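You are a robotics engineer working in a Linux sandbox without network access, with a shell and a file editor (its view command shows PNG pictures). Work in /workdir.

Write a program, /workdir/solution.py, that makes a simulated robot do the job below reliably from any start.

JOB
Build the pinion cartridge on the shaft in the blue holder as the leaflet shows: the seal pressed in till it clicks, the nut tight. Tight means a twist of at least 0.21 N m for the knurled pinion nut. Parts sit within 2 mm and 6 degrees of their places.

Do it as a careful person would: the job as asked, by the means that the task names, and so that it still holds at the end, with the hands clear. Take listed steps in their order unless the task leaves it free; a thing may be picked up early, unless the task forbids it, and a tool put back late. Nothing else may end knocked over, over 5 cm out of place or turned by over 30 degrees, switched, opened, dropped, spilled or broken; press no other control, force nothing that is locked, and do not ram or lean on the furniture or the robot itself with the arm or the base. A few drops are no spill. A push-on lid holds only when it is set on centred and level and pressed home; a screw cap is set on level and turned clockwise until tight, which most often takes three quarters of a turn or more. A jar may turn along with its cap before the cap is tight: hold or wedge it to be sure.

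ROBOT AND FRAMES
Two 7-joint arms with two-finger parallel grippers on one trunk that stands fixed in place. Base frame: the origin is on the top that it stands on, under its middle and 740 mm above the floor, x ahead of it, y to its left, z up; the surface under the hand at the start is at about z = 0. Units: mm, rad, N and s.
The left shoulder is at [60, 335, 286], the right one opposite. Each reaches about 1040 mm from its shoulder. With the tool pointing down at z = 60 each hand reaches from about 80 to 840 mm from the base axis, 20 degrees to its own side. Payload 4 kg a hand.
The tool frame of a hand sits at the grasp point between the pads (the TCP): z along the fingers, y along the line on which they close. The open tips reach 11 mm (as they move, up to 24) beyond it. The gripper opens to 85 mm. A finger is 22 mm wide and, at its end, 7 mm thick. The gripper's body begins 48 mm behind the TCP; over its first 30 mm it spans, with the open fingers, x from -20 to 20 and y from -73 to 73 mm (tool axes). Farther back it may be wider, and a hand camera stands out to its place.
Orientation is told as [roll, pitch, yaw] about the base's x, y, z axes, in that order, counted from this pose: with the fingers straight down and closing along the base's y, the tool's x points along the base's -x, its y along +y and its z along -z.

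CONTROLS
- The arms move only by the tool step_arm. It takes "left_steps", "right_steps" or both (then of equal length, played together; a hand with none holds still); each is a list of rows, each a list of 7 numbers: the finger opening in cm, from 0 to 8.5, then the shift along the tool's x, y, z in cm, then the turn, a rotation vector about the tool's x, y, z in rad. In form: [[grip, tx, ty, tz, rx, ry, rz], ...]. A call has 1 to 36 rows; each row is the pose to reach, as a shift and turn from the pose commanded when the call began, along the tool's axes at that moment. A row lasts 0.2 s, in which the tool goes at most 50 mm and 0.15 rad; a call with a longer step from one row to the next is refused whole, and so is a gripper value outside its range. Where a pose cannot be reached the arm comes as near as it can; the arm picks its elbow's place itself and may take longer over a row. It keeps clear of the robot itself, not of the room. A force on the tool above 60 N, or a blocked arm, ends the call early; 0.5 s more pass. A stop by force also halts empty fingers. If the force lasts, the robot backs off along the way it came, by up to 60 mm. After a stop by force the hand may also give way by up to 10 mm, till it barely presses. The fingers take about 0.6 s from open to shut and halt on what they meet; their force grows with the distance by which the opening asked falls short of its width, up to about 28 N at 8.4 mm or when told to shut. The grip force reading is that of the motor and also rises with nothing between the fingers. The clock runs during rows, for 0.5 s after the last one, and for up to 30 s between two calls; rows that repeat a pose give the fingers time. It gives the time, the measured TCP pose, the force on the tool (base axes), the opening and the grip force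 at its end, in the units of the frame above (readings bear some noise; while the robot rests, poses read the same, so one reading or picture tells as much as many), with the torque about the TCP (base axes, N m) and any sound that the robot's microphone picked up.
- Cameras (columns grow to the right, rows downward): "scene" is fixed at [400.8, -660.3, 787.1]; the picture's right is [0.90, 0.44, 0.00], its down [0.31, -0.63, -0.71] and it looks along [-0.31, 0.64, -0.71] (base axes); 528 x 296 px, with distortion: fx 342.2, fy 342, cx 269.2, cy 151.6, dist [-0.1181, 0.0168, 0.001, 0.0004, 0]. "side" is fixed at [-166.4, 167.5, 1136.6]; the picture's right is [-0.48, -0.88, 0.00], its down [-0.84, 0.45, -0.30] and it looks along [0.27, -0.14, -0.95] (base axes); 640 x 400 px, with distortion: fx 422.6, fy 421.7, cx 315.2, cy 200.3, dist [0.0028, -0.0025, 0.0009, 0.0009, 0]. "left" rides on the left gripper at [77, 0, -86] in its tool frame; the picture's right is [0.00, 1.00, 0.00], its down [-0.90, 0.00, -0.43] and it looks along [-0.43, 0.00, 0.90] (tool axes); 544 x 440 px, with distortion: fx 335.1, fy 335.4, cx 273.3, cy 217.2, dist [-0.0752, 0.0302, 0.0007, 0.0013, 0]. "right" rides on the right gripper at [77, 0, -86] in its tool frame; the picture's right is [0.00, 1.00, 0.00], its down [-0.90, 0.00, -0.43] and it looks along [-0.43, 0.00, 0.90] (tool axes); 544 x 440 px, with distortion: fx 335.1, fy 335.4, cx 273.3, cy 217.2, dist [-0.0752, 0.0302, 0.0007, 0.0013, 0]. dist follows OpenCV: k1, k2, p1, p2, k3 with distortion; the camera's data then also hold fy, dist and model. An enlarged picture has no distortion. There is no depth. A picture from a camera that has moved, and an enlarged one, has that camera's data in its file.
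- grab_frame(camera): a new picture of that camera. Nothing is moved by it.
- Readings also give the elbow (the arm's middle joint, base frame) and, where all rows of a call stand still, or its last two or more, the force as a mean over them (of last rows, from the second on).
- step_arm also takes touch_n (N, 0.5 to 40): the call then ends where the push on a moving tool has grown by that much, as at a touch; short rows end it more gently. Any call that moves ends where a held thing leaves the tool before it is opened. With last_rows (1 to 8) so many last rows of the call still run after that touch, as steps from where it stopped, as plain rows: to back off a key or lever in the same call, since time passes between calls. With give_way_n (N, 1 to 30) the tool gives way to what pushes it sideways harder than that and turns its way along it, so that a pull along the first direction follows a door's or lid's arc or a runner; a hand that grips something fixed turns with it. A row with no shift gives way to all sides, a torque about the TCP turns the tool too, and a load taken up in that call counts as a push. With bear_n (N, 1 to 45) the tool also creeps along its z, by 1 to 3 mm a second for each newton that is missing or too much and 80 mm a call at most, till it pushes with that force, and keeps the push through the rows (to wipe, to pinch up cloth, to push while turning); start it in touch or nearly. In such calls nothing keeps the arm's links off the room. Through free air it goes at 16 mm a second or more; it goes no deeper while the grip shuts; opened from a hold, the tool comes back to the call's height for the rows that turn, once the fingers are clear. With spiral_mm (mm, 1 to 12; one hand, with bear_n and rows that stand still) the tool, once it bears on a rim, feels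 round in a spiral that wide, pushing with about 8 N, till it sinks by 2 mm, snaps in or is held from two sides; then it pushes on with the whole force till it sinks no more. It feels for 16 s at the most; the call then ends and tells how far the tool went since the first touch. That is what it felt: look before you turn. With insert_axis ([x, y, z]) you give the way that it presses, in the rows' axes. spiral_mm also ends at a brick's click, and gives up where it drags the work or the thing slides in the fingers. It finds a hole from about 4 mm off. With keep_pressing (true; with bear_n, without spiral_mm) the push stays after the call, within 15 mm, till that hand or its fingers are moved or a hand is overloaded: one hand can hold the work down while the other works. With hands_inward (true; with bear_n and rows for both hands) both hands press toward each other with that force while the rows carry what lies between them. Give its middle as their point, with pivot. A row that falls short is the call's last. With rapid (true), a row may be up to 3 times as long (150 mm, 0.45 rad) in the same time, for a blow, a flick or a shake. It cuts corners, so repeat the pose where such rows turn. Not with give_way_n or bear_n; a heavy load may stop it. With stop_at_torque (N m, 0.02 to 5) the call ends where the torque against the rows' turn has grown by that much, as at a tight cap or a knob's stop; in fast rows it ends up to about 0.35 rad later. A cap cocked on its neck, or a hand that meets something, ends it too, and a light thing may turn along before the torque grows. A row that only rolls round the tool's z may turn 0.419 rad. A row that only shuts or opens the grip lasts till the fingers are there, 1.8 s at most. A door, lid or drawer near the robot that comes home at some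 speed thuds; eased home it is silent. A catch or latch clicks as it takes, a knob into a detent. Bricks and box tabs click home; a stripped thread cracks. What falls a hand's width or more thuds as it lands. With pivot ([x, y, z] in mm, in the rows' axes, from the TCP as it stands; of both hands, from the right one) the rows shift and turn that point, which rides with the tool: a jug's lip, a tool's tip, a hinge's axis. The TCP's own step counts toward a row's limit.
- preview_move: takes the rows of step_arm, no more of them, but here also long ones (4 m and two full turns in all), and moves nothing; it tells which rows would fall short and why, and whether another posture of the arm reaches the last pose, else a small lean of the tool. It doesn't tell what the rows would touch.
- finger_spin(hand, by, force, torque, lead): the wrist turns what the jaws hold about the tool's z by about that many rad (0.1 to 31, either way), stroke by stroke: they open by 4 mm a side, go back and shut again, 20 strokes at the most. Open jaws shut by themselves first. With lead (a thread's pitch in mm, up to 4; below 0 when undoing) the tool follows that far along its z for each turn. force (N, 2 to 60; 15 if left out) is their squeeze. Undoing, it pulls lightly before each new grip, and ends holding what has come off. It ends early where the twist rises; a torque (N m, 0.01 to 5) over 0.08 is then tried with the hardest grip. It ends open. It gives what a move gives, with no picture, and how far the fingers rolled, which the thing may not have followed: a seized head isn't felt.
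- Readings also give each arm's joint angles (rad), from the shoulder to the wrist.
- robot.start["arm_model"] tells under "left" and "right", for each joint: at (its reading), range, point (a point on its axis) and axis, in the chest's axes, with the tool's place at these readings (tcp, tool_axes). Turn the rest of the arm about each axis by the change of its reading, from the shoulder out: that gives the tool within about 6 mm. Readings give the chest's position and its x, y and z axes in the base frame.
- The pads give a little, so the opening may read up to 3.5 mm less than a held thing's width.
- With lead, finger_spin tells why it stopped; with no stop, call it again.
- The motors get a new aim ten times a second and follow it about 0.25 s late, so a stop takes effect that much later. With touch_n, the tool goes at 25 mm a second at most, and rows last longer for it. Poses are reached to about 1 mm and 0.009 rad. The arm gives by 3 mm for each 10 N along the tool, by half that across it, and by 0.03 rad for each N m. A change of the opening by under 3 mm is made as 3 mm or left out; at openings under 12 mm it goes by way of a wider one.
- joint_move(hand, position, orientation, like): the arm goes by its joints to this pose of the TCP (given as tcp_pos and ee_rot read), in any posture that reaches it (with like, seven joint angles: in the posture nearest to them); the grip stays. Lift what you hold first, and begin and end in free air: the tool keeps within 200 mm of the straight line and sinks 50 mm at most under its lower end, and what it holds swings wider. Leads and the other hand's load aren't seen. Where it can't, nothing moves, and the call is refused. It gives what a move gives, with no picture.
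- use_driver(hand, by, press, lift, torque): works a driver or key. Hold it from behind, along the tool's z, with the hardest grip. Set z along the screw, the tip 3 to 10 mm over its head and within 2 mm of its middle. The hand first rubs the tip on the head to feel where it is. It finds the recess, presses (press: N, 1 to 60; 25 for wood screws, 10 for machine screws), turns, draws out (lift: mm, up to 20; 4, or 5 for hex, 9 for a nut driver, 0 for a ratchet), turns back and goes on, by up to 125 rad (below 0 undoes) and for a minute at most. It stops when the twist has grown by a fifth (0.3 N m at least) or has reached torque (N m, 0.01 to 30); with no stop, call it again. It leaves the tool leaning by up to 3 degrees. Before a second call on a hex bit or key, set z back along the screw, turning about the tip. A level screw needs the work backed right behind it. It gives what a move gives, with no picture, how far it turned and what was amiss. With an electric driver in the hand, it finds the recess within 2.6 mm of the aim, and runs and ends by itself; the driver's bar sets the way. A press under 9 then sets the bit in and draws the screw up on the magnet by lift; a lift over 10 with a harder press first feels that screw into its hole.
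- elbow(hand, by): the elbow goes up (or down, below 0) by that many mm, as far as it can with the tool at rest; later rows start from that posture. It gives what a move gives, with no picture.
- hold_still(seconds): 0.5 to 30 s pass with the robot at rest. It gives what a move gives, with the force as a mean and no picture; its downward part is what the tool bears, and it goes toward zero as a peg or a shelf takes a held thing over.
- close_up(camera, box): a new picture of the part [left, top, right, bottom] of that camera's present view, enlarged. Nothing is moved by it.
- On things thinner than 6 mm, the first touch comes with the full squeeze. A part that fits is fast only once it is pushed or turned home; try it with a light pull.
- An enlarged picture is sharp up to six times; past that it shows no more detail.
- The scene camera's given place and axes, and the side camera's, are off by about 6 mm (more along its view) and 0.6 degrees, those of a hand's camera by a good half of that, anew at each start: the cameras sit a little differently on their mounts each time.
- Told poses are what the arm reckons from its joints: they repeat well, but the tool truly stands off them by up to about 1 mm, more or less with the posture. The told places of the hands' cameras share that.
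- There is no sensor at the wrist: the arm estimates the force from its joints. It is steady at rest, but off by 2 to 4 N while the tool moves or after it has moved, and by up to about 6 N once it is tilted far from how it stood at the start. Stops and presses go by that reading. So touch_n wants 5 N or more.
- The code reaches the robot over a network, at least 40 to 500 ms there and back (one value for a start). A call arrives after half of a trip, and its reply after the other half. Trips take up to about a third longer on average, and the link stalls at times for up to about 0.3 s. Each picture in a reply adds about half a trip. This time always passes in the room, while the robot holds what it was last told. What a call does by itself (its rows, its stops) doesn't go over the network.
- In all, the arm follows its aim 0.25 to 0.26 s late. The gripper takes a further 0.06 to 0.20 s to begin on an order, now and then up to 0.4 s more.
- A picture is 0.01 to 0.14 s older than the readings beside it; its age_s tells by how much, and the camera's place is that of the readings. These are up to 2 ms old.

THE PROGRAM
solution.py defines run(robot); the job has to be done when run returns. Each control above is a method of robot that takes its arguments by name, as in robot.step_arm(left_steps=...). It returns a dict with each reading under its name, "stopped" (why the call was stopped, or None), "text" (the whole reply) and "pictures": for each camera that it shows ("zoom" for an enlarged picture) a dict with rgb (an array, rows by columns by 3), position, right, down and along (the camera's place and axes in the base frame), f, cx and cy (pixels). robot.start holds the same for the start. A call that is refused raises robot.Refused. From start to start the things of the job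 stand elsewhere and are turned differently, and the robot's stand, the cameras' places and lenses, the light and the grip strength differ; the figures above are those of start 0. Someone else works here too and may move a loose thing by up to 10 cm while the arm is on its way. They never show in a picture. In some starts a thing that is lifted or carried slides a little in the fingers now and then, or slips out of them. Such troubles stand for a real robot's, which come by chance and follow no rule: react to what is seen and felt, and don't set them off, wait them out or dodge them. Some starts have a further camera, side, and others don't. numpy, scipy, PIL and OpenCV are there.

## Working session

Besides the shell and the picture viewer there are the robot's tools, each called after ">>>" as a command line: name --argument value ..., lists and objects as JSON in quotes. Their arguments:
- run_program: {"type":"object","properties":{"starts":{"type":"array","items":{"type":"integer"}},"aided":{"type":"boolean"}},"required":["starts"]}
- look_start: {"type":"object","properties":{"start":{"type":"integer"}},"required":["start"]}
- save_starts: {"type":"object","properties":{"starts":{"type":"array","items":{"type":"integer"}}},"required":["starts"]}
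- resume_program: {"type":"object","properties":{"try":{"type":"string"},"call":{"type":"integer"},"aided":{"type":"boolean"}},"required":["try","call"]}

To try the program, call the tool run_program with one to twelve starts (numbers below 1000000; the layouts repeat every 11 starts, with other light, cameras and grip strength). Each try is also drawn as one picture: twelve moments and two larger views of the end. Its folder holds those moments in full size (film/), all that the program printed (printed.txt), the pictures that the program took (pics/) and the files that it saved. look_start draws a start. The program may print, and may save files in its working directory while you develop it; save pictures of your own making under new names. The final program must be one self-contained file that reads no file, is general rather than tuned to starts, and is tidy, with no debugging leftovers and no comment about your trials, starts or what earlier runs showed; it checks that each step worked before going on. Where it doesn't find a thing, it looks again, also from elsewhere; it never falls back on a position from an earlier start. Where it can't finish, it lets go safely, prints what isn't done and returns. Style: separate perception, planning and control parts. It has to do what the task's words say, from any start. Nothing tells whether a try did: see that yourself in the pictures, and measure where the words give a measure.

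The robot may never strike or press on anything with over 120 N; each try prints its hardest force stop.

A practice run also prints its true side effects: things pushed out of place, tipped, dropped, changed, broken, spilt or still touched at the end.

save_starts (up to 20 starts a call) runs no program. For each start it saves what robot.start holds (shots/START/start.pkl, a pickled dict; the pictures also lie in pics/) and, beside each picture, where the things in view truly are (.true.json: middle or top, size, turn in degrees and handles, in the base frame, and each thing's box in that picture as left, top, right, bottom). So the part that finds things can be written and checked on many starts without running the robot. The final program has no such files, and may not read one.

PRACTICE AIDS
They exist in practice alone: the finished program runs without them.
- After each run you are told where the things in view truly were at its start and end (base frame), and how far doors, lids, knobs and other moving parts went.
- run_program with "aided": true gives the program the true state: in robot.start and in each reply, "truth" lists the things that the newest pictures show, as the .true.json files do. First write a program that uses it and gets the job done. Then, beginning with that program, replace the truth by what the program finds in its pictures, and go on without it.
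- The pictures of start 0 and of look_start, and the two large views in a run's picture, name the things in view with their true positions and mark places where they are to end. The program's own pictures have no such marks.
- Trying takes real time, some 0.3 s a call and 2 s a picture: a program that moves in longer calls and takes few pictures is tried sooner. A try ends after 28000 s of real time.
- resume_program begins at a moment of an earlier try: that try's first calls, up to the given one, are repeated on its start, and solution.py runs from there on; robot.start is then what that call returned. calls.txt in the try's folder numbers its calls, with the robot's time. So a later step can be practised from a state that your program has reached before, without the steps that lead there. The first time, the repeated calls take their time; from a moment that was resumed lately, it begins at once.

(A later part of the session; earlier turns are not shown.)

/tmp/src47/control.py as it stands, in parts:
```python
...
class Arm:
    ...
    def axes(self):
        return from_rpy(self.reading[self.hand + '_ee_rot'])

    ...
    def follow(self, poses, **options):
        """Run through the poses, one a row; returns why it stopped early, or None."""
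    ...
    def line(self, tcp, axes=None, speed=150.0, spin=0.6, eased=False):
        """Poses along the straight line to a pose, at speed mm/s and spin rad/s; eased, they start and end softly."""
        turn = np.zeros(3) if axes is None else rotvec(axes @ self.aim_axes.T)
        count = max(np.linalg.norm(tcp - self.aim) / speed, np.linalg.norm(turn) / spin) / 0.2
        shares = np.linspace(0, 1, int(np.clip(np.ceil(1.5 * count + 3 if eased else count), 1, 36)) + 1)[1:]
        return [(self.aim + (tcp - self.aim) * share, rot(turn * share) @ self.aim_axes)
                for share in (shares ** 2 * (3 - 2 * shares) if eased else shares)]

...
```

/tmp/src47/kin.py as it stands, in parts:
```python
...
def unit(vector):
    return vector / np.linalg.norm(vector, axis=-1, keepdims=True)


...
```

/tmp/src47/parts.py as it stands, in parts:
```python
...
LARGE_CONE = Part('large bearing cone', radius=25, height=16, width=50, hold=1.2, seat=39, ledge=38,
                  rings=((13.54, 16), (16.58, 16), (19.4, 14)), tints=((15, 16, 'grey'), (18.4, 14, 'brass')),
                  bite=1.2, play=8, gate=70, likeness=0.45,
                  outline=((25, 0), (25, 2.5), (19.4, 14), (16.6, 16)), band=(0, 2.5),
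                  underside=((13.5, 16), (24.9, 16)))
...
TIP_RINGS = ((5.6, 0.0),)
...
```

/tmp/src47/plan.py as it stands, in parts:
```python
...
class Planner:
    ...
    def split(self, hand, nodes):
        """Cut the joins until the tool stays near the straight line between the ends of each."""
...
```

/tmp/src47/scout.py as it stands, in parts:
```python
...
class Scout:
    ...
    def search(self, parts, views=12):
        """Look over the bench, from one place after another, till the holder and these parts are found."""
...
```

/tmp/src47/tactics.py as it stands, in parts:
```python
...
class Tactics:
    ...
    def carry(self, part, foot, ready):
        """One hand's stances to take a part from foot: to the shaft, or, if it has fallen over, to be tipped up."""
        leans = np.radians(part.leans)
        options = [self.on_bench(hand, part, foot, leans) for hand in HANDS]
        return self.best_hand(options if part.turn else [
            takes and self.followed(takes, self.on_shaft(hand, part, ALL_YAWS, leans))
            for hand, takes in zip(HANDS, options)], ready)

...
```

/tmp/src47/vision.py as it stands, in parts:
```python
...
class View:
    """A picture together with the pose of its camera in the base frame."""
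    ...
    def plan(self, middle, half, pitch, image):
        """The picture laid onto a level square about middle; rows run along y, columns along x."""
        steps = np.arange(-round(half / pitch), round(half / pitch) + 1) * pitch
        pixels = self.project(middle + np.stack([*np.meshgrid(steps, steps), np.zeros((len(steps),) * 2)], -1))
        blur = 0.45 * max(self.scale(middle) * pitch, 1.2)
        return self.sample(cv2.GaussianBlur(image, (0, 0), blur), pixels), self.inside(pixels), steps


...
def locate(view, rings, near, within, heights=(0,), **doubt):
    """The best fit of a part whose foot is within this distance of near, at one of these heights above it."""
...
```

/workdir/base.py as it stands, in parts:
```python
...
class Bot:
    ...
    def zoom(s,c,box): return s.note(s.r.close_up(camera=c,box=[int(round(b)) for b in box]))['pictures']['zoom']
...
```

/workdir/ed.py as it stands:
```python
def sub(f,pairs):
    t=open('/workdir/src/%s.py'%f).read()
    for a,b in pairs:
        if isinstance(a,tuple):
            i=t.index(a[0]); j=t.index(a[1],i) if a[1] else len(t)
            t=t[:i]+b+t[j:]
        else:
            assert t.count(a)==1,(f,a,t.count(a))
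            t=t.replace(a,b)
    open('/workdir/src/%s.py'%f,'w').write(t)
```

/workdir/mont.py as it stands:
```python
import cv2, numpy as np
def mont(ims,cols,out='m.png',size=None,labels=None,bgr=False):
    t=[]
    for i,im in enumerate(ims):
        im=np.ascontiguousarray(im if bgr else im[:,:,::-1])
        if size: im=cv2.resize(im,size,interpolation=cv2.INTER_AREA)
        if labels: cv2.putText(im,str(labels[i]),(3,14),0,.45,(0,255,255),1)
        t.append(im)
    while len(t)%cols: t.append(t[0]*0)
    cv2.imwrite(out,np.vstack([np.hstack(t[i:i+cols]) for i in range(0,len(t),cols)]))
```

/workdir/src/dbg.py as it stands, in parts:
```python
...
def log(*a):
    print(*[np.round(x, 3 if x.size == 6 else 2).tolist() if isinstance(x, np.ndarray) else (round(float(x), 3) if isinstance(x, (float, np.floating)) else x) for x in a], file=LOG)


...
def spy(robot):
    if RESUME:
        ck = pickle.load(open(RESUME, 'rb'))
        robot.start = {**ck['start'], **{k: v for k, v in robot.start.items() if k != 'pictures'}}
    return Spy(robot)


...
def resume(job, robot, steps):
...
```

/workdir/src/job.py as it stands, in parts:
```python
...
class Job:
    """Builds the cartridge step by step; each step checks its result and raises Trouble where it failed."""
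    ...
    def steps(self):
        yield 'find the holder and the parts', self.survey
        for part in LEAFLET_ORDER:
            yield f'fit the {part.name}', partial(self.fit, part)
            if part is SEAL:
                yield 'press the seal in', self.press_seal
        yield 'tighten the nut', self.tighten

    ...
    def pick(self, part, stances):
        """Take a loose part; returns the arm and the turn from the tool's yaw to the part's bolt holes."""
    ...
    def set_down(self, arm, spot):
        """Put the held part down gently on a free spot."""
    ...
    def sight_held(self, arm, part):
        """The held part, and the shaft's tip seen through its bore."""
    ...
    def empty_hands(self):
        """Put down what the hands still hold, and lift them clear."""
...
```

```bash
cd /workdir && for s in 1003 1010; do echo "=== $s"; awk '/DONE fit the brass/{f=1} f' runs/048_start$s/log.txt | grep -v "hold_still\|close_up\|recognise" | cut -c1-260 | head -60; done
```

```text
=== 1003
===== DONE fit the brass shim ck 14 call 75 t 101.7 cpu 19
   76 step_arm left  t 104.4 [123.3, -21.6, 195.0] [-0.004, 0.523, -0.529] F [-1.0, -1.4, -0.7] w 57.5 0.2 
   77 joint_move left  t 106.0 [253.2, -18.8, 83.1] [-0.001, 0.523, -0.346] F [0.6, -1.0, 0.4] w 57.5 0.2 
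pick left -0.349 0.524 1.438 [0.87, 0.81, 0.0, 1.55, -0.27, 1.25, 2.77]
    truth 79 [[250.0, -22.0, 8.0], 69.0, 0, [0.0, 16.0]]
loose [249.48, -22.88, -0.23] 0.925 [0.9900000095367432, 0.9700000286102295, 0.8100000023841858]
   80 step_arm left  t 108.2 [252.4, -23.3, 50.4] [-0.002, 0.524, -0.347] F [1.0, -0.8, 2.0] w 57.5 0.0 
   81 step_arm left {'touch_n': 6.0} t 110.1 [252.1, -23.8, 22.4] [0.0, 0.524, -0.346] F [-1.1, 0.5, 4.1] w 58.1 0.4 
    truth 83 [[250.0, -22.0, 8.0], 69.0, 0, [0.0, 16.0]]
loose [249.38, -22.7, 0.12] 0.866 [0.8600000143051147, 0.8700000047683716, 0.8700000047683716]
   84 step_arm left  t 112.7 [255.5, -25.6, 28.9] [-0.001, 0.518, -0.347] F [3.0, -1.1, 17.3] w 42.2 41.5 
TROUBLE fit the large bearing cone the fingers closed to 42 mm, which is not its width 
   85 step_arm left  t 115.0 [256.4, -26.0, 31.3] [-0.004, 0.515, -0.347] F [0.6, -0.6, 0.5] w 56.1 0.0 
   86 step_arm left  t 116.9 [252.5, -23.5, 187.8] [0.0, 0.522, -0.346] F [-0.9, -0.7, 1.7] w 56.1 0.1 
   87 step_arm left  t 118.6 [252.4, -23.6, 187.3] [0.0, 0.524, -0.347] F [-0.7, -1.0, 2.1] w 85.3 0.0 
   88 joint_move left  t 119.9 [321.2, 16.0, 299.7] [-0.002, 0.359, -0.267] F [0.1, -2.4, 1.4] w 85.3 0.2 
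   90 grab_frame {'camera': 'left'} search large bearing cone
    truth 90 [[249.0, -23.0, 8.0], 70.0, 0, [0.0, 16.0]]
survey left [280.61, 24.04, 412.14] None
    truth 91 [[249.0, -23.0, 8.0], 70.0, 0, [0.0, 16.0]]
   92 step_arm left  t 125.1 [321.2, 15.9, 299.3] [0.002, 0.361, -0.269] F [0.1, -2.5, 1.7] w 58.1 0.2 
   93 joint_move left  t 127.1 [253.4, -24.4, 82.9] [0.0, 0.595, -0.176] F [2.5, 1.0, -0.4] w 58.1 0.0 
pick left -0.175 0.593 1.629 [0.81, 0.84, 0.0, 1.54, -0.35, 1.28, 2.7]
    truth 95 [[249.0, -23.0, 8.0], 70.0, 0, [0.0, 16.0]]
loose [249.01, -23.6, -0.41] 0.891 [0.9900000095367432, 0.9900000095367432, 0.6899999976158142]
   96 step_arm left  t 129.3 [253.4, -24.3, 50.1] [-0.002, 0.595, -0.176] F [1.4, -2.8, 0.6] w 58.1 0.1 
   97 step_arm left {'touch_n': 6.0} t 131.3 [253.0, -24.0, 22.2] [0.0, 0.595, -0.176] F [-1.2, -2.0, 3.0] w 58.1 0.1 
    truth 99 [[249.0, -23.0, 8.0], 70.0, 0, [0.0, 16.0]]
loose [248.57, -23.36, -0.04] 0.939 [0.9900000095367432, 0.9900000095367432, 0.8299999833106995]
   100 step_arm left  t 134.2 [254.2, -24.6, 23.8] [0.0, 0.592, -0.173] F [0.8, -1.1, 6.0] w 49.0 42.0 
   101 step_arm left  t 136.4 [253.7, -25.1, 38.9] [0.0, 0.592, -0.174] F [0.4, -1.4, -0.2] w 49.0 41.8 
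   102 step_arm left  t 138.5 [254.2, -24.1, 83.5] [0.0, 0.592, -0.174] F [-0.2, 0.0, -2.8] w 49.0 42.1 
   103 joint_move left  t 140.2 [123.1, -22.9, 238.3] [0.004, 0.592, -0.522] F [0.0, -1.6, -2.5] w 49.0 41.6 
   104 joint_move left  t 141.4 [123.4, -22.4, 187.9] [0.002, 0.593, -0.522] F [0.3, -1.3, -1.1] w 49.0 42.5 
mount -0.524 1.204 [1.12, 0.6, 0.0, 1.62, -0.32, 1.44, 2.67]
   105 step_arm left  t 143.1 [123.3, -22.5, 163.9] [0.003, 0.593, -0.522] F [-1.4, 0.2, -0.2] w 49.0 41.7 
    truth 107 [[118.0, -20.0, 149.0], 49.0, 0, [141.0, 157.0]]
held [-1.47, 0.1, 0.45] [0.37, 0.06] 0.894 tip [119.6, -20.37, 131.97] 0.951
miss [1.54, -0.21, -0.0] 0.0
   108 step_arm left  t 146.2 [124.6, -22.4, 161.4] [0.002, 0.593, -0.522] F [-1.3, 0.4, 0.3] w 49.0 42.4 
    truth 110 [[120.0, -19.0, 146.0], 49.0, 0, [138.0, 154.0]]
held [-1.13, 0.21, -0.05] [0.38, -0.01] 0.898 tip [119.76, -20.52, 131.97] 0.971
miss [0.07, -0.55, -0.0] 0.0
   111 step_arm left  t 149.4 [124.3, -23.2, 162.1] [0.002, 0.593, -0.522] F [1.0, -1.6, -0.4] w 49.0 42.0 
    truth 113 [[120.0, -21.0, 147.0], 49.0, 0, [138.0, 155.0]]
held [-1.13, 0.2, -0.13] [0.34, 0.03] 0.899 tip [119.78, -20.29, 131.97] 0.966
miss [0.4, 0.48, -0.0] 0.0
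   114 step_arm left  t 152.7 [124.9, -23.1, 161.3] [0.002, 0.592, -0.521] F [-0.2, -1.4, 0.2] w 49.0 42.0 
    truth 116 [[120.0, -20.0, 146.0], 49.0, 0, [138.0, 154.0]]
held [-1.27, 0.19, -0.18] [0.26, 0.04] 0.887 tip [119.8, -20.42, 131.98] 0.974
miss [-0.06, 0.28, -0.0] 0.0
   117 step_arm left {'touch_n': 6.0} t 160.2 [124.5, -22.6, 95.8] [0.002, 0.594, -0.522] F [0.9, -1.1, 0.0] w 49.0 41.7 
   118 step_arm left {'touch_n': 6.0} t 168.0 [125.3, -22.4, 91.2] [0.002, 0.592, -0.522] F [1.2, -0.5, -0.8] w 49.0 41.5 
wound 67.359 [1.2, -0.5, -0.8]
   119 step_arm left {'touch_n': 6.0} t 170.9 [124.8, -22.6, 62.9] [0.002, 0.593, -0.522] F [-1.3, 0.0, 0.8] w 49.0 42.2 
down 39.059 wanted 39.5 [-1.3, 0.0, 0.8]
    truth 121 [[120.0, -20.0, 47.0], 49.0, 0, [39.0, 56.0]]
held [-1.14, 0.14, 0.6] [0.14, 0.13] 0.473 tip [119.65, -20.09, 131.87] 0.956
   122 step_arm left  t 173.4 [124.9, -22.7, 63.1] [0.001, 0.592, -0.522] F [-1.2, 0.1, 1.8] w 58.1 0.1 
   123 step_arm left  t 174.6 [125.2, -22.1, 150.5] [0.002, 0.588, -0.522] F [1.4, -0.5, -0.6] w 58.1 0.1 
=== 1010
===== DONE fit the brass shim ck 14 call 79 t 120.5 cpu 21
   80 step_arm left  t 123.1 [124.8, -22.1, 194.5] [0.0, 0.524, -0.524] F [1.2, 0.6, 2.3] w 58.0 0.1 
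   81 joint_move left  t 125.2 [168.0, -154.6, 133.3] [0.007, 0.522, 0.176] F [-0.1, 0.4, 3.0] w 58.0 0.0 
   82 joint_move left  t 126.4 [167.8, -154.4, 82.8] [0.005, 0.524, 0.175] F [-0.8, -0.2, 3.2] w 58.0 0.1 
pick left 0.175 0.524 1.46 [1.05, 0.81, 0.0, 1.55, -0.57, 1.05, 2.28]
    truth 84 [[169.0, -152.0, 8.0], 120.0, 0, [0.0, 16.0]]
loose [169.17, -152.11, -0.54] 0.89 [0.9700000286102295, 0.8700000047683716, 0.8299999833106995]
   85 step_arm left  t 129.1 [172.1, -152.0, 50.2] [0.005, 0.523, 0.174] F [0.0, -1.5, 2.9] w 58.0 0.1 
   86 step_arm left {'touch_n': 6.0} t 131.2 [171.9, -151.4, 22.3] [0.003, 0.522, 0.173] F [-0.6, -1.5, 4.2] w 58.0 0.4 
    truth 88 [[169.0, -152.0, 8.0], 120.0, 0, [0.0, 16.0]]
loose [169.15, -152.16, -0.21] 0.896 [0.9200000166893005, 0.9599999785423279, 0.8100000023841858]
   89 step_arm left  t 134.0 [175.2, -153.5, 28.4] [-0.005, 0.518, 0.171] F [2.2, -0.1, 16.1] w 42.5 33.1 
TROUBLE fit the large bearing cone the fingers closed to 42 mm, which is not its width 
   90 step_arm left  t 136.1 [175.8, -153.1, 29.0] [-0.003, 0.52, 0.171] F [-0.3, -0.3, 2.7] w 56.8 0.0 
   91 step_arm left  t 138.2 [172.0, -151.1, 188.6] [0.0, 0.522, 0.176] F [0.2, 0.4, 2.7] w 56.8 0.0 
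   92 step_arm left  t 139.9 [172.1, -151.6, 188.3] [0.002, 0.523, 0.176] F [0.7, 0.6, 2.7] w 85.2 0.0 
   93 joint_move left  t 141.5 [268.8, -101.1, 235.0] [0.0, 0.517, 0.124] F [-0.3, -0.6, 3.5] w 85.2 0.1 
   95 grab_frame {'camera': 'left'} search large bearing cone
    truth 95 [[169.0, -155.0, 8.0], 120.0, 0, [0.0, 16.0]]
survey left [246.42, -103.13, 342.46] None
    truth 96 [[169.0, -155.0, 8.0], 120.0, 0, [0.0, 16.0]]
   97 step_arm left  t 147.2 [268.2, -101.7, 234.5] [0.002, 0.517, 0.124] F [-0.4, -0.8, 3.4] w 58.5 0.0 
   98 joint_move left  t 150.1 [171.7, -152.5, 82.9] [0.0, 0.522, 0.522] F [-0.2, -2.2, 2.4] w 58.5 0.1 
pick left 0.524 0.524 1.573 [1.02, 0.73, 0.0, 1.75, -0.75, 0.83, 2.16]
    truth 100 [[169.0, -155.0, 8.0], 120.0, 0, [0.0, 16.0]]
loose [169.43, -154.33, -0.6] 0.948 [0.9900000095367432, 0.9900000095367432, 0.8700000047683716]
   101 step_arm left  t 152.7 [172.2, -153.1, 50.8] [0.0, 0.522, 0.52] F [-0.6, -0.1, 2.2] w 58.5 0.1 
   102 step_arm left {'touch_n': 6.0} t 154.8 [171.7, -152.8, 22.1] [0.0, 0.522, 0.522] F [-0.3, -0.4, 4.0] w 58.5 0.0 
    truth 104 [[169.0, -155.0, 8.0], 120.0, 0, [0.0, 16.0]]
loose [169.2, -154.34, -0.4] 0.944 [0.9900000095367432, 0.9800000190734863, 0.8600000143051147]
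   105 step_arm left  t 158.0 [173.9, -153.7, 28.3] [-0.005, 0.523, 0.518] F [0.8, 0.7, 15.8] w 42.0 34.7 
TROUBLE fit the large bearing cone the fingers closed to 42 mm, which is not its width 
   106 step_arm left  t 160.1 [174.7, -153.0, 29.5] [-0.005, 0.522, 0.518] F [-0.6, -2.5, 3.3] w 56.5 0.1 
   107 step_arm left  t 162.2 [172.6, -152.9, 189.1] [0.0, 0.524, 0.524] F [0.5, -2.1, 1.7] w 56.5 0.0 
   108 step_arm left  t 164.0 [172.6, -152.6, 188.3] [0.002, 0.525, 0.524] F [0.1, -1.6, 2.0] w 85.2 0.1 
   109 joint_move left  t 166.1 [242.8, -153.8, 293.3] [0.004, 0.506, 0.897] F [-0.8, 0.4, 2.1] w 85.2 0.0 
   111 grab_frame {'camera': 'left'} search large bearing cone
    truth 111 [[168.0, -157.0, 8.0], 119.0, 0, [0.0, 16.0]]
survey left [227.27, -171.23, 401.11] None
    truth 112 [[168.0, -157.0, 8.0], 119.0, 0, [0.0, 16.0]]
   113 step_arm left  t 171.8 [242.5, -153.9, 293.5] [0.004, 0.506, 0.904] F [-0.7, 0.6, 2.1] w 58.5 0.2 
   114 joint_move left  t 174.7 [171.3, -152.7, 83.3] [-0.005, 0.599, 0.869] F [-0.3, -1.8, 3.3] w 58.5 0.1 
pick left 0.873 0.593 1.908 [1.0, 0.67, 0.0, 1.96, -1.13, 0.63, 2.24]
    truth 116 [[168.0, -157.0, 8.0], 119.0, 0, [0.0, 16.0]]
loose [168.64, -156.47, -0.71] 0.889 [0.9900000095367432, 0.9900000095367432, 0.6899999976158142]
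   117 step_arm left  t 177.3 [171.5, -153.4, 49.7] [-0.004, 0.597, 0.869] F [-2.3, -0.1, 3.2] w 58.5 0.1 
   118 step_arm left {'touch_n': 6.0} t 179.4 [171.8, -153.5, 21.9] [-0.005, 0.599, 0.869] F [-0.5, -0.6, 3.8] w 58.5 0.0 
    truth 120 [[168.0, -157.0, 8.0], 119.0, 0, [0.0, 16.0]]
loose [169.01, -156.79, -0.58] 0.931 [0.9900000095367432, 0.9900000095367432, 0.8199999928474426]
   121 step_arm left  t 182.5 [171.5, -151.9, 24.3] [-0.007, 0.599, 0.869] F [-0.7, 3.4, 10.9] w 48.8 35.7 
   122 step_arm left  t 185.1 [171.3, -152.0, 36.6] [0.002, 0.59, 0.876] F [-1.0, -0.1, 1.8] w 32.8 0.7 stopped in row 7 (left hand): the held thing left the tool; the commanded pose is now the measured one
TROUBLE fit the large bearing cone the large bearing cone slipped out of the fingers 
   123 step_arm left  t 186.3 [171.4, -152.5, 36.4] [0.004, 0.59, 0.876] F [-0.8, 0.3, 2.6] w 58.0 0.0 
   124 step_arm left  t 188.4 [171.5, -153.0, 195.9] [0.002, 0.59, 0.876] F [0.4, -1.3, 1.3] w 58.5 0.1 
   125 step_arm left  t 190.1 [171.5, -152.7, 195.0] [0.002, 0.59, 0.876] F [0.5, -1.1, 1.0] w 85.2 0.2 
   126 joint_move left  t 192.3 [311.9, -70.3, 292.4] [0.002, 0.552, 0.825] F [0.6, -2.2, 2.0] w 85.2 0.1 
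   128 grab_frame {'camera': 'left'} search large bearing cone
    truth 128 [[160.0, -166.0, 8.0], 119.0, 0, [0.0, 16.0]]
survey left [298.58, -83.07, 400.65] None
    truth 129 [[160.0, -166.0, 8.0], 119.0, 0, [0.0, 16.0]]
```

```bash
cd /workdir && cat > t51.py <<'E'
import glob,re,numpy as np,ast
rows=[]
for f in sorted(glob.glob('runs/04[0-8]_*/log.txt')+glob.glob('runs/03[5-9]_*/log.txt')):
    L=open(f).read().split('\n')
    on=False;yaw=None;lean=None
    for l in L:
        if 'DONE fit the brass' in l: on=True
        if 'DONE fit the large bearing cone' in l: break
        if not on: continue
        if l.startswith('pick'): lean=float(l.split()[3]); hand=l.split()[1]
        m=re.search(r'F (\[.*?\]) w (\S+) (\S+)',l)
        if m and float(m[3])>20 and lean and 'g' not in dir(): pass
        if l.startswith('mount'): yaw=float(l.split()[1])
        if l.startswith('held') and yaw is not None:
            a=re.findall(r'\[.*?\]',l); d=np.array(ast.literal_eval(a[0])); t=ast.literal_eval(a[1])
            xt=-np.array([np.cos(yaw),np.sin(yaw)])
            print(f.split('/')[1],hand,round(lean,2),'along x_tool',round(d[:2]@xt,2),'z',d[2],'tilt',t); rows.append(d[:2]@xt); yaw=None
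print(np.mean(rows),np.std(rows))
E
python3 t51.py; awk '/DONE fit the brass/{f=1} f' runs/048_start1004/log.txt | grep -v "hold_still\|close_up\|recognise" | cut -c1-220 | head -30
```

```text
035_start121 right 0.04 along x_tool 0.8 z 1.16 tilt [0.09, -0.05]
035_start123 left 0.04 along x_tool -0.59 z -0.42 tilt [-0.38, 0.06]
035_start124 left 0.04 along x_tool 0.04 z -0.35 tilt [0.12, 0.16]
035_start126 left 0.04 along x_tool -0.43 z -2.71 tilt [0.28, -0.31]
035_start127 right 0.04 along x_tool 0.13 z -6.15 tilt [-0.29, -0.01]
035_start128 left 0.04 along x_tool 0.27 z 1.07 tilt [-0.06, 0.04]
035_start129 left 0.04 along x_tool -0.53 z 0.19 tilt [-0.31, 0.24]
035_start130 left 0.04 along x_tool -0.53 z -0.69 tilt [-0.26, 0.1]
035_start131 left 0.04 along x_tool -0.02 z -0.36 tilt [0.18, -0.48]
039_start132 right 0.04 along x_tool -0.08 z 0.26 tilt [0.05, -0.05]
039_start134 left 0.04 along x_tool 0.16 z 0.34 tilt [0.03, 0.09]
039_start135 left 0.04 along x_tool -0.33 z -0.54 tilt [-0.84, 0.19]
039_start138 left 0.04 along x_tool 0.02 z 0.72 tilt [0.4, 0.08]
039_start139 left 0.04 along x_tool 0.16 z 0.41 tilt [-0.14, 0.28]
039_start140 left 0.04 along x_tool -0.2 z -0.48 tilt [0.1, -0.41]
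039_start141 left 0.04 along x_tool 0.18 z -0.21 tilt [0.3, 0.33]
039_start142 left 0.04 along x_tool 0.1 z 1.36 tilt [0.01, 0.09]
039_start143 right 0.04 along x_tool 0.2 z 0.36 tilt [-0.06, 0.09]
046_start144 left 0.45 along x_tool 0.73 z 0.12 tilt [0.13, 0.14]
046_start145 left 0.52 along x_tool 0.72 z -0.23 tilt [0.32, 0.15]
046_start146 left 0.52 along x_tool -0.02 z 0.71 tilt [-0.15, -0.16]
046_start147 left 0.52 along x_tool 0.45 z 0.09 tilt [0.19, -0.3]
046_start148 left 0.52 along x_tool 0.81 z 0.53 tilt [-0.19, -0.12]
046_start149 left 0.52 along x_tool 0.58 z -0.17 tilt [0.17, -0.14]
046_start150 right 0.52 along x_tool 2.89 z -4.2 tilt [0.1, -0.25]
046_start151 left 0.52 along x_tool 0.61 z 0.5 tilt [0.12, -0.06]
046_start152 left 0.52 along x_tool 2.38 z -3.67 tilt [0.04, -0.12]
046_start153 left 0.59 along x_tool 0.36 z -0.49 tilt [0.11, 0.03]
046_start154 right 0.59 along x_tool 0.98 z 0.78 tilt [-0.06, -0.01]
046_start155 left 0.45 along x_tool 0.82 z 0.89 tilt [-0.01, 0.02]
048_start1003 left 0.59 along x_tool 1.32 z 0.45 tilt [0.37, 0.06]
048_start1004 left 0.59 along x_tool 0.51 z 0.2 tilt [-0.16, 0.07]
048_start1005 left 0.52 along x_tool 0.47 z 0.08 tilt [0.28, 0.18]
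048_start1010 left 0.52 along x_tool 0.48 z 0.01 tilt [-0.07, 0.28]
0.3956447667284922 0.7211331035779545
===== DONE fit the brass shim ck 14 call 75 t 117.0 cpu 20
   76 step_arm left  t 120.1 [174.6, 28.5, 194.9] [-0.003, 0.523, -0.267] F [0.8, 0.4, 0.5] w 58.1 0.0 
   77 joint_move left  t 122.5 [328.5, 5.3, 133.8] [0.002, 0.525, 1.046] F [0.0, -0.5, 1.1] w 58.1 0.0 
   78 joint_move left  t 123.8 [328.1, 6.0, 83.7] [0.002, 0.526, 1.044] F [0.5, 0.2, 1.8] w 58.1 0.1 
pick left 1.047 0.524 1.467 [0.5, 0.62, 0.0, 2.03, -0.87, 0.71, 2.33]
    truth 80 [[323.0, 5.0, 8.0], 78.0, 0, [0.0, 16.0]]
loose [323.01, 4.75, 0.46] 0.928 [0.9599999785423279, 0.9700000286102295, 0.8600000143051147]
   81 step_arm left  t 126.8 [324.5, 7.6, 50.5] [0.001, 0.526, 1.044] F [0.3, -0.1, -0.3] w 58.1 0.0 
   82 step_arm left {'touch_n': 6.0} t 129.1 [324.7, 7.2, 22.4] [0.0, 0.526, 1.042] F [0.5, 0.5, 3.3] w 58.1 0.1 
    truth 84 [[351.0, 84.0, 8.0], 73.0, 0, [0.0, 16.0]]
loose [321.36, 8.22, -0.54] 0.041 [0.03999999910593033, 0.05000000074505806, 0.029999999329447746]
TROUBLE fit the large bearing cone it is no longer where it was 
   85 step_arm left  t 133.2 [324.2, 8.0, 195.4] [-0.002, 0.524, 1.045] F [0.6, -0.4, -0.7] w 58.1 0.0 
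   86 step_arm left  t 134.9 [324.3, 7.8, 195.0] [-0.001, 0.525, 1.045] F [0.5, -0.5, -0.4] w 84.6 0.2 
   87 joint_move left  t 136.5 [356.1, 65.0, 262.9] [-0.002, 0.588, 1.131] F [-0.2, -0.9, 0.7] w 84.6 0.0 
   89 grab_frame {'camera': 'left'} search large bearing cone
    truth 89 [[351.0, 84.0, 8.0], 73.0, 0, [0.0, 16.0]]
survey left [349.33, 48.17, 370.94] None
    truth 90 [[351.0, 84.0, 8.0], 73.0, 0, [0.0, 16.0]]
   91 step_arm left  t 142.4 [356.1, 65.0, 262.4] [0.0, 0.588, 1.131] F [-0.1, -1.0, 0.6] w 58.1 0.0 
   92 joint_move left  t 156.5 [347.9, 81.5, 83.5] [-0.004, 0.597, -2.45] F [-1.2, -0.2, -0.2] w 58.1 0.2 
pick left -2.443 0.593 1.722 [1.16, 0.65, 0.0, 2.04, 0.81, 0.83, -2.53]
    truth 94 [[351.0, 84.0, 8.0], 73.0, 0, [0.0, 16.0]]
loose [350.64, 83.69, 0.38] 0.941 [0.9900000095367432, 0.9900000095367432, 0.8399999737739563]
   95 step_arm left  t 159.4 [347.3, 81.0, 50.0] [-0.003, 0.597, -2.442] F [0.3, -1.0, 1.1] w 58.1 0.0 
   96 step_arm left {'touch_n': 6.0} t 161.6 [347.4, 80.6, 22.3] [0.0, 0.597, -2.44] F [-0.3, 0.1, 3.7] w 58.1 0.0 
    truth 98 [[351.0, 84.0, 8.0], 73.0, 0, [0.0, 16.0]]
loose [350.44, 83.58, 0.58] 0.948 [0.9900000095367432, 0.9900000095367432, 0.8600000143051147]
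   99 step_arm left  t 165.1 [347.7, 79.4, 23.8] [0.0, 0.597, -2.44] F [0.5, -2.2, 4.6] w 48.8 36.0 
   100 step_arm left  t 167.4 [347.3, 80.9, 38.8] [-0.004, 0.595, -2.442] F [0.2, -0.4, -1.2] w 48.8 35.9 
```

```bash
cd /workdir && cat > src/exp19.py <<'E'
from job import *
_hold_offset = hold_offset
EXTRA = [0.0]


def hold_offset(axes, leans, part):
    return _hold_offset(axes, leans, part) + EXTRA[0] * unit(axes[..., 0] * [1, 1, 0])


def run(robot):
    robot = spy(robot)
    job = Job(robot)
    resume(job, robot, list(job.steps()))
    part, bench = LARGE_CONE, job.bench
    home = bench.places[part].copy()
    for extra in (0, 1, 2, 3, 4, 5, 6, -1, 1, 2, 3, 4):
        EXTRA[0] = extra
        try:
            job.scout.search([part])
            arm, _ = job.pick(part, job.tactics.carry(part, bench.places[part], job.scout.mounts))
            w = arm.width
            for d in ((30, 0, 30), (0, 40, 0), (0, 0, 0)):
                arm.follow(arm.line(arm.aim + d, speed=240))
                arm.follow(arm.line(arm.aim - d, speed=240))
            view, held, tip = job.sight_held(arm, part)
            foot = arm.tcp - hold_offset(arm.axes, arm.lean, part)
            print('extra', extra, 'w', w, arm.width, 'shift', round((held.foot - foot) @ unit(arm.axes[:, 0] * [1, 1, 0]), 2), 'z', round((held.foot - foot)[2], 2), 'tilt', np.degrees(held.tilt).round(1), round(held.match, 2))
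            job.set_down(arm, home)
        except Trouble as t:
            print('extra', extra, t)
            job.empty_hands()
E
python3 build.py dbg /workdir/runs/048_start1010/ck_14.pk exp19
```

```text
(no output)
```

>>> resume_program --try "048_start1010" --call 79 --aided true

```text
start 1010: the program ran to its end; ended at 480 s after 272 calls; force stops 0; side effects: none; picture: runs/049_start1010/film.png
truly, at the start (base frame, mm): brass depth shim middle [266.0, -231.0, 16.0], turned 76.0 degrees; large bearing cone middle [169.0, -152.0, 8.0], turned 120.0 degrees; large bearing cup middle [31.0, -109.0, 7.0], turned 89.0 degrees; black spacer sleeve middle [170.0, -234.0, 11.0], turned 68.0 degrees; red bearing cage middle [26.0, -227.0, 30.0], turned 92.0 degrees; small bearing cup middle [235.0, 0.0, 6.0], turned 102.0 degrees; small bearing cone middle [55.0, 201.0, 8.0], turned 99.0 degrees; black oil slinger middle [281.0, -171.0, 16.0], turned 76.0 degrees; splined drive flange middle [13.0, 117.0, 13.0], turned 118.0 degrees; pinion washer middle [294.0, -114.0, 17.0], turned 76.0 degrees; green oil seal middle [254.0, 167.0, 6.0], turned 104.0 degrees; knurled pinion nut middle [175.0, 161.0, 8.0], turned 93.0 degrees; shim board middle [281.0, -171.0, 8.0], turned 76.0 degrees
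truly, at the end (base frame, mm): brass depth shim middle [120.0, -20.0, 39.0], turned 40.0 degrees; large bearing cone middle [164.0, -156.0, 8.0], turned 132.0 degrees; large bearing cup middle [31.0, -109.0, 7.0], turned 89.0 degrees; black spacer sleeve middle [170.0, -234.0, 11.0], turned 68.0 degrees; red bearing cage middle [26.0, -227.0, 30.0], turned 92.0 degrees; small bearing cup middle [235.0, 0.0, 6.0], turned 102.0 degrees; small bearing cone middle [55.0, 201.0, 8.0], turned 99.0 degrees; black oil slinger middle [281.0, -171.0, 16.0], turned 76.0 degrees; splined drive flange middle [13.0, 117.0, 13.0], turned 118.0 degrees; pinion washer middle [294.0, -114.0, 17.0], turned 76.0 degrees; green oil seal middle [254.0, 167.0, 6.0], turned 104.0 degrees; knurled pinion nut middle [175.0, 161.0, 8.0], turned 93.0 degrees; shim board middle [281.0, -171.0, 8.0], turned 76.0 degrees; pinion shaft middle [120.0, -20.0, 70.0], turned 90.0 degrees; pinion leaflet middle [-179.0, -46.0, 133.0], turned 89.0 degrees
extra 0 the fingers closed to 42 mm, which is not its width
extra 1 w 49.2 49.2 shift 1.18 z -0.38 tilt [0.1 0.1] 0.91
extra 2 w 49.2 49.2 shift 0.87 z -0.34 tilt [0.  0.1] 0.91
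extra 3 w 49.2 49.2 shift -0.04 z -0.33 tilt [0.2 0.1] 0.94
extra 4 w 49.2 49.2 shift 0.4 z -0.32 tilt [0.2 0.2] 0.94
extra 5 w 49.2 49.2 shift 0.87 z -0.34 tilt [0.2 0.1] 0.95
extra 6 w 49.2 49.2 shift 0.55 z -0.25 tilt [0.1 0.1] 0.92
extra -1 w 49.2 49.2 shift 0.76 z -0.27 tilt [0.  0.2] 0.93
extra 1 w 49.2 49.2 shift 0.58 z -0.33 tilt [0.1 0.1] 0.92
extra 2 w 49.2 49.2 shift 1.15 z -0.32 tilt [0.1 0. ] 0.93
extra 3 w 49.2 49.2 shift 1.05 z -0.25 tilt [0.2 0.1] 0.94
extra 4 w 49.2 49.2 shift 0.81 z -0.35 tilt [0.1 0.1] 0.94
```

```bash
cd /workdir && grep -v "hold_still\|close_up\|recognise\|truth" runs/049_start1010/log.txt | awk '/^pick/{print; n=0} /^loose/{n++; if(n==2){print prev; print; getline; print; getline; print}} {prev=$0}' | cut -c1-150
```

```text
pick left 0.175 0.524 1.46 [1.05, 0.81, 0.0, 1.55, -0.57, 1.05, 2.28]
   86 step_arm left {'touch_n': 6.0} t 131.1 [172.1, -151.9, 22.1] [0.0, 0.52, 0.173] F [0.3, -0.4, 3.7] w 58.0 0.0 
loose [169.32, -152.32, -0.37] 0.92 [0.9100000262260437, 0.9700000286102295, 0.8799999952316284]
   89 step_arm left  t 134.4 [174.4, -152.3, 28.4] [-0.004, 0.52, 0.171] F [3.4, 1.5, 15.3] w 42.0 34.5 
   90 step_arm left  t 136.6 [175.3, -152.4, 29.4] [0.0, 0.52, 0.173] F [1.1, -0.5, 2.9] w 56.5 0.1 
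pick left 0.0 0.593 1.647 [1.04, 0.89, 0.0, 1.41, -0.54, 1.22, 2.39]
   103 step_arm left {'touch_n': 6.0} t 157.7 [172.1, -153.9, 22.1] [0.001, 0.592, 0.002] F [-0.6, -2.0, 5.5] w 58.5 0.2 
loose [168.41, -153.61, -0.29] 0.929 [0.9900000095367432, 0.9900000095367432, 0.8100000023841858]
   106 step_arm left  t 160.7 [173.3, -153.9, 23.6] [0.0, 0.592, 0.0] F [0.2, 0.9, 9.1] w 49.2 35.5 
   107 step_arm left  t 163.0 [171.5, -153.9, 38.3] [0.001, 0.592, 0.002] F [-0.4, -1.8, 3.4] w 49.2 35.8 
pick left 0.175 0.593 1.796 [1.02, 0.84, 0.0, 1.53, -0.62, 1.1, 2.33]
   126 step_arm left {'touch_n': 6.0} t 188.7 [166.6, -155.4, 22.0] [0.0, 0.593, 0.176] F [0.2, -1.1, 4.4] w 58.5 0.1 
loose [163.91, -155.65, -0.35] 0.925 [0.9900000095367432, 0.9900000095367432, 0.7900000214576721]
   129 step_arm left  t 191.9 [167.0, -155.3, 23.4] [0.0, 0.594, 0.175] F [1.5, -0.2, 9.4] w 49.2 36.2 
   130 step_arm left  t 194.2 [166.0, -155.7, 38.6] [0.0, 0.594, 0.175] F [-0.5, -1.6, 2.6] w 49.2 35.7 
pick left 0.175 0.593 1.959 [1.02, 0.84, 0.0, 1.53, -0.62, 1.1, 2.33]
   149 step_arm left {'touch_n': 6.0} t 217.8 [164.8, -155.5, 21.9] [0.0, 0.594, 0.175] F [-0.7, -0.5, 4.7] w 58.5 0.8 
loose [164.1, -155.7, -0.45] 0.948 [0.9900000095367432, 0.9900000095367432, 0.8700000047683716]
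   152 step_arm left  t 220.8 [165.5, -155.4, 23.7] [0.0, 0.594, 0.175] F [-0.1, 0.5, 10.1] w 49.2 35.9 
   153 step_arm left  t 223.1 [164.9, -155.5, 38.7] [0.0, 0.594, 0.175] F [-0.2, -0.9, 0.1] w 49.2 36.1 
pick left 0.175 0.593 2.137 [1.02, 0.84, 0.0, 1.53, -0.63, 1.1, 2.33]
   172 step_arm left {'touch_n': 6.0} t 247.0 [165.4, -155.7, 21.9] [0.0, 0.595, 0.175] F [0.9, -0.7, 5.1] w 58.5 0.5 
loose [165.26, -155.34, -0.41] 0.966 [0.9900000095367432, 0.9900000095367432, 0.9200000166893005]
   175 step_arm left  t 249.9 [166.3, -156.1, 23.8] [0.0, 0.595, 0.175] F [1.4, -1.2, 7.8] w 49.2 35.9 
   176 step_arm left  t 252.2 [165.7, -156.1, 38.3] [0.0, 0.595, 0.175] F [-0.2, -1.3, 0.8] w 49.2 35.5 
pick left 0.175 0.593 2.329 [1.03, 0.84, 0.0, 1.54, -0.63, 1.1, 2.33]
   195 step_arm left {'touch_n': 6.0} t 276.0 [164.3, -155.7, 21.8] [0.0, 0.597, 0.174] F [0.1, 1.4, 3.3] w 58.5 0.2 
loose [164.69, -155.45, -0.54] 0.944 [0.9900000095367432, 0.9900000095367432, 0.8600000143051147]
   198 step_arm left  t 279.7 [165.0, -155.7, 23.6] [0.0, 0.595, 0.176] F [1.2, 1.7, 6.9] w 49.2 33.3 
   199 step_arm left  t 282.0 [164.4, -155.9, 39.0] [0.0, 0.595, 0.176] F [1.0, -0.3, 1.9] w 49.2 33.3 
pick left 0.175 0.663 2.487 [0.99, 0.87, 0.0, 1.51, -0.67, 1.15, 2.38]
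   218 step_arm left {'touch_n': 6.0} t 305.9 [163.9, -155.9, 21.8] [0.0, 0.665, 0.173] F [-1.1, -0.5, 6.4] w 58.5 0.0 
loose [164.18, -155.54, -0.32] 0.924 [0.9900000095367432, 0.9900000095367432, 0.7900000214576721]
   221 step_arm left  t 308.9 [164.5, -156.0, 23.3] [0.0, 0.666, 0.173] F [0.0, -0.9, 8.0] w 49.2 34.2 
   222 step_arm left  t 311.1 [164.0, -156.2, 38.4] [0.0, 0.665, 0.173] F [-1.2, -1.2, 2.4] w 49.2 34.4 
pick left 0.175 0.524 1.276 [1.05, 0.81, 0.0, 1.55, -0.57, 1.05, 2.28]
   241 step_arm left {'touch_n': 6.0} t 335.7 [168.0, -155.6, 22.1] [-0.002, 0.529, 0.174] F [-1.1, -0.7, 4.0] w 58.5 0.2 
loose [164.15, -156.01, -0.3] 0.927 [0.9800000190734863, 0.949999988079071, 0.8500000238418579]
   244 step_arm left  t 338.7 [169.5, -156.7, 23.5] [0.0, 0.522, 0.174] F [-0.8, -2.7, 6.6] w 49.2 35.2 
   245 step_arm left  t 340.9 [168.4, -155.2, 38.2] [0.001, 0.523, 0.176] F [-0.3, -0.5, 0.3] w 49.2 35.9 
pick left 0.175 0.593 1.646 [1.02, 0.84, 0.0, 1.53, -0.62, 1.1, 2.33]
   264 step_arm left {'touch_n': 6.0} t 366.4 [167.8, -153.3, 22.0] [0.002, 0.592, 0.175] F [-0.1, -2.2, 4.0] w 58.5 0.4 
loose [164.37, -154.14, -0.35] 0.936 [0.9900000095367432, 0.9900000095367432, 0.8299999833106995]
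   267 step_arm left  t 369.4 [168.2, -153.8, 23.7] [-0.002, 0.59, 0.174] F [0.1, -2.0, 6.1] w 49.2 35.9 
   268 step_arm left  t 371.7 [167.7, -153.4, 39.4] [0.0, 0.59, 0.174] F [-0.9, -2.4, 1.9] w 49.2 35.9 
pick left 0.175 0.593 1.796 [1.02, 0.84, 0.0, 1.53, -0.62, 1.1, 2.33]
   287 step_arm left {'touch_n': 6.0} t 397.7 [167.3, -155.0, 21.8] [0.0, 0.592, 0.173] F [-0.3, -0.6, 7.2] w 58.5 0.0 
loose [164.7, -155.32, -0.53] 0.929 [0.9900000095367432, 0.9900000095367432, 0.8100000023841858]
   290 step_arm left  t 400.9 [168.4, -155.1, 23.5] [-0.002, 0.59, 0.174] F [0.3, -0.8, 8.5] w 49.2 32.4 
   291 step_arm left  t 403.2 [166.7, -154.4, 38.3] [-0.002, 0.59, 0.174] F [0.5, -0.7, 1.8] w 49.2 33.9 
pick left 0.175 0.593 1.959 [1.02, 0.84, 0.0, 1.53, -0.62, 1.1, 2.33]
   310 step_arm left {'touch_n': 6.0} t 428.0 [166.3, -155.4, 21.9] [0.0, 0.592, 0.175] F [-1.7, -1.5, 4.9] w 58.5 0.1 
loose [164.62, -155.33, -0.42] 0.926 [0.9900000095367432, 0.9900000095367432, 0.800000011920929]
   313 step_arm left  t 431.0 [167.5, -155.4, 23.6] [0.0, 0.59, 0.175] F [0.1, -0.2, 9.7] w 49.2 36.2 
   314 step_arm left  t 433.3 [165.6, -155.1, 38.2] [0.0, 0.59, 0.175] F [-0.8, -1.4, 1.3] w 49.2 35.8 
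pick left 0.175 0.593 2.137 [1.02, 0.84, 0.0, 1.53, -0.63, 1.1, 2.33]
   333 step_arm left {'touch_n': 6.0} t 457.5 [164.4, -156.1, 22.1] [0.0, 0.592, 0.172] F [0.7, 0.1, 5.2] w 58.5 0.2 
loose [164.3, -155.72, -0.25] 0.949 [0.9900000095367432, 0.9900000095367432, 0.8700000047683716]
   336 step_arm left  t 460.7 [165.3, -155.7, 23.6] [-0.002, 0.592, 0.174] F [1.7, 0.2, 10.2] w 49.2 35.1 
   337 step_arm left  t 463.0 [164.3, -155.9, 38.6] [0.0, 0.592, 0.174] F [0.1, -0.4, 0.1] w 49.2 36.3 
```

```bash
cd /workdir && python3 - <<'E'
from ed import sub
sub('parts',[("width=50, hold=1.2, seat=39","width=50, hold=0.2, seat=39"),("bite=1.2, play=8","bite=0.2, play=8")])
E
ls runs/047_start1003/pics | tr '\n' ' ' | head -c 3000; echo; cat runs/047_start1003/pics/$(ls runs/047_start1003/pics | grep json | sed -n 60p); grep -h "^held" runs/04[68]_*/log.txt | awk '{print $NF}' | sort -n | awk '{a[NR]=$1} END{print NR, a[1],a[int(NR*.01)],a[int(NR*.03)],a[int(NR*.1)],a[int(NR*.5)]}'
```

```text
000_left.json 000_left.png 000_right.json 000_right.png 000_scene.json 000_scene.png 000_side.json 000_side.png 003_left.json 003_left.png 004_zoom.json 004_zoom.png 006_zoom.json 006_zoom.png 007_zoom.json 007_zoom.png 008_zoom.json 008_zoom.png 009_zoom.json 009_zoom.png 010_zoom.json 010_zoom.png 012_zoom.json 012_zoom.png 018_left.json 018_left.png 019_zoom.json 019_zoom.png 020_zoom.json 020_zoom.png 022_zoom.json 022_zoom.png 026_left.json 026_left.png 027_zoom.json 027_zoom.png 028_zoom.json 028_zoom.png 033_zoom.json 033_zoom.png 036_zoom.json 036_zoom.png 041_zoom.json 041_zoom.png 045_zoom.json 045_zoom.png 048_zoom.json 048_zoom.png 051_zoom.json 051_zoom.png 056_zoom.json 056_zoom.png 061_zoom.json 061_zoom.png 071_zoom.json 071_zoom.png 075_zoom.json 075_zoom.png 078_zoom.json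 078_zoom.png 082_zoom.json 082_zoom.png 085_zoom.json 085_zoom.png 089_zoom.json 089_zoom.png 099_zoom.json 099_zoom.png 105_zoom.json 105_zoom.png 109_zoom.json 109_zoom.png 117_left.json 117_left.png 118_zoom.json 118_zoom.png 123_zoom.json 123_zoom.png 128_zoom.json 128_zoom.png 137_zoom.json 137_zoom.png 141_zoom.json 141_zoom.png 149_zoom.json 149_zoom.png 156_zoom.json 156_zoom.png 160_zoom.json 160_zoom.png 169_zoom.json 169_zoom.png 173_zoom.json 173_zoom.png 179_zoom.json 179_zoom.png 185_zoom.json 185_zoom.png 190_zoom.json 190_zoom.png 199_zoom.json 199_zoom.png 202_zoom.json 202_zoom.png 208_zoom.json 208_zoom.png 213_zoom.json 213_zoom.png 217_zoom.json 217_zoom.png 226_zoom.json 226_zoom.png 229_zoom.json 229_zoom.png 233_zoom.json 233_zoom.png 236_zoom.json 236_zoom.png 239_zoom.json 239_zoom.png 242_zoom.json 242_zoom.png 245_zoom.json 245_zoom.png 257_zoom.json 257_zoom.png 262_zoom.json 262_zoom.png 270_zoom.json 270_zoom.png 274_zoom.json 274_zoom.png 277_zoom.json 277_zoom.png 282_zoom.json 282_zoom.png 289_zoom.json 289_zoom.png 293_zoom.json 293_zoom.png 297_zoom.json 297_zoom.png 300_zoom.json 300_zoom.png 303_zoom.json 303_zoom.png 306_zoom.json 306_zoom.png 311_zoom.json 311_zoom.png 316_zoom.json 316_zoom.png 324_zoom.json 324_zoom.png 327_zoom.json 327_zoom.png 330_zoom.json 330_zoom.png 335_zoom.json 335_zoom.png 344_zoom.json 344_zoom.png 349_zoom.json 349_zoom.png 359_zoom.json 359_zoom.png 364_zoom.json 364_zoom.png 368_zoom.json 368_zoom.png 377_zoom.json 377_zoom.png 380_zoom.json 380_zoom.png 388_zoom.json 388_zoom.png 395_zoom.json 395_zoom.png 399_zoom.json 399_zoom.png 408_zoom.json 408_zoom.png 411_zoom.json 411_zoom.png 414_zoom.json 414_zoom.png 421_zoom.json 421_zoom.png 429_zoom.json 429_zoom.png 434_right.json 434_right.png 435_zoom.json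 435_zoom.png 440_zoom.json 440_zoom.png 445_zoom.json 445_zoom.png 453_zoom.json 453_zoom.png 456_zoom.json 456_zoom.png 461_zoom.json 461_zoom.png 475_zoom.json 475_zoom.png 479_zoom.json 479_zoom.png 487_zoom.json 487_zoom.png 490_zoom.json 490_zoom.png 495_zoom.json 495_zoom.png 498_zoom.json 498_zoom.png 503_zoom.json 503_zoom.png 510_zoom.json 510_zoom.png 514_zoom.json 514_zoom.p
{"position": [104.1, -9.7, 311.8], "right": [0.4953, 0.8688, 0.0005], "down": [0.8661, -0.4937, -0.0794], "along": [-0.0687, 0.0397, -0.9968], "f": 681.2, "cx": 258.4, "cy": 49.3, "age_s": 0.012}520 0.0 0.252 0.365 0.496 0.972
```

```bash
cd /workdir && cat > t52.py <<'E'
import sys,json,cv2,numpy as np
sys.path.insert(0,'src')
from vision import *
from mont import mont
cases=[('047_start1003',(226,245,270),(120,-20)),('047_start1009',(177,190,222),None),('047_start1007',(),None)]
def load(run,n):
    import glob
    f=glob.glob(f'runs/{run}/pics/{n:03d}_*.json')[0]
    p=json.load(open(f)); p['rgb']=cv2.imread(f[:-4]+'png')[...,::-1]
    return View(p)
if __name__=='__main__':
    import glob,os
    T={1003:(120,-20),1007:(120,30),1009:(120,30),1011:(170,-20)}
    ims=[];labs=[]
    for s,xy in T.items():
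        run=f'047_start{s}'
        k=0
        for f in sorted(glob.glob(f'runs/{run}/pics/*zoom.json')):
            n=int(os.path.basename(f)[:3]); v=load(run,n)
            tip=np.array([*xy,132.])
            if np.hypot(*(v.eye-tip)[:2])>30 or v.eye[2]>345 or n<60: continue
            t=locate(v,TIP_RINGS,tip,6,rise=0.3)
            if t.match<0.55:
                k+=1
                print(s,n,round(t.match,2),(t.foot-tip).round(2),v.eye[2])
                if k%3==1:
                    pl,_,_=v.plan(t.foot,14,0.1,v.tone); pl=(pl-pl.min())/(np.percentile(pl,99)-pl.min())
                    ims.append((np.clip(pl,0,1)*255).astype(np.uint8)); labs.append(f'{s} {n} {t.match:.2f}')
    mont(ims,5,size=(280,280),labels=labs)
E
python3 t52.py
```

```text
1003 71 0.43 [1.28 3.11 0.02] 272.4
1003 75 0.51 [1.9  1.82 0.02] 269.6
1003 82 0.51 [1.94 1.81 0.02] 269.7
1003 85 0.51 [2.02 1.71 0.01] 270.2
1003 169 0.4 [1.71 2.32 0.02] 279.6
1003 173 0.39 [1.46 2.65 0.02] 276.8
1003 179 0.48 [1.51 2.59 0.01] 262.8
1003 226 0.32 [1.15 4.24 0.01] 314.4
1003 229 0.35 [0.02 2.08 0.01] 311.3
1003 233 0.38 [-0.45  2.79  0.01] 310.7
1003 236 0.37 [-0.07  2.41  0.01] 311.5
1003 239 0.34 [0.9  3.92 0.01] 311.8
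1003 242 0.36 [0.16 2.23 0.02] 310.8
1003 245 0.36 [0.01 2.41 0.01] 311.0
1003 526 0.46 [0.02 3.76 0.02] 271.2
1007 76 0.46 [-4.05  4.27  0.01] 262.7
1007 108 0.35 [-5.26  2.96  0.02] 274.3
1007 143 0.44 [-5.22  2.83  0.01] 263.0
1007 161 0.43 [-5.82  2.13  0.01] 285.8
1007 167 0.42 [-5.57  2.02  0.01] 263.5
1007 192 0.37 [5.62 1.18 0.02] 263.0
1007 214 0.36 [ 0.99 -4.95 -0.01] 241.7
1007 259 0.45 [ 1.22 -2.74  0.01] 284.9
1007 262 0.44 [ 0.95 -2.83  0.  ] 283.9
1007 265 0.4 [ 0.91 -2.91  0.01] 283.4
1007 268 0.41 [ 0.79 -2.82  0.01] 283.5
1007 271 0.47 [ 1.19 -2.97  0.01] 283.9
1007 275 0.39 [ 0.62 -2.48  0.  ] 283.0
1007 278 0.44 [ 0.71 -2.36  0.01] 284.1
1007 335 0.36 [-3.9   4.01  0.01] 272.7
1007 338 0.48 [-3.34  4.79  0.02] 270.2
1007 341 0.36 [-2.68  4.49  0.  ] 270.7
1007 349 0.45 [-4.17  3.92  0.  ] 263.9
1009 191 0.46 [-1.12 -2.88  0.04] 314.5
1009 194 0.42 [-1.04 -2.8   0.03] 310.6
1009 197 0.35 [-2.5  -3.25  0.01] 310.8
1009 200 0.32 [-1.95 -1.11  0.01] 311.8
1009 204 0.32 [-1.09 -6.2  -0.  ] 310.5
1009 207 0.45 [-1.02 -2.81  0.02] 311.2
1009 210 0.42 [-3.19 -1.62  0.  ] 310.5
1011 294 0.55 [ 3.58 -2.75 -0.05] 284.7
1011 297 0.37 [ 5.17 -3.12  0.  ] 283.9
1011 394 0.37 [ 4.07 -1.21  0.03] 289.3
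1011 401 0.44 [ 3.82 -1.19  0.02] 288.0
1011 404 0.34 [ 5.18 -1.05  0.01] 286.8
1011 407 0.44 [ 4.4  -1.22 -0.04] 287.7
1011 410 0.36 [ 4.95 -0.76  0.01] 287.4
1011 413 0.38 [ 5.16 -0.67  0.01] 287.5
1011 546 0.46 [-5.82  1.35  0.01] 298.5
```

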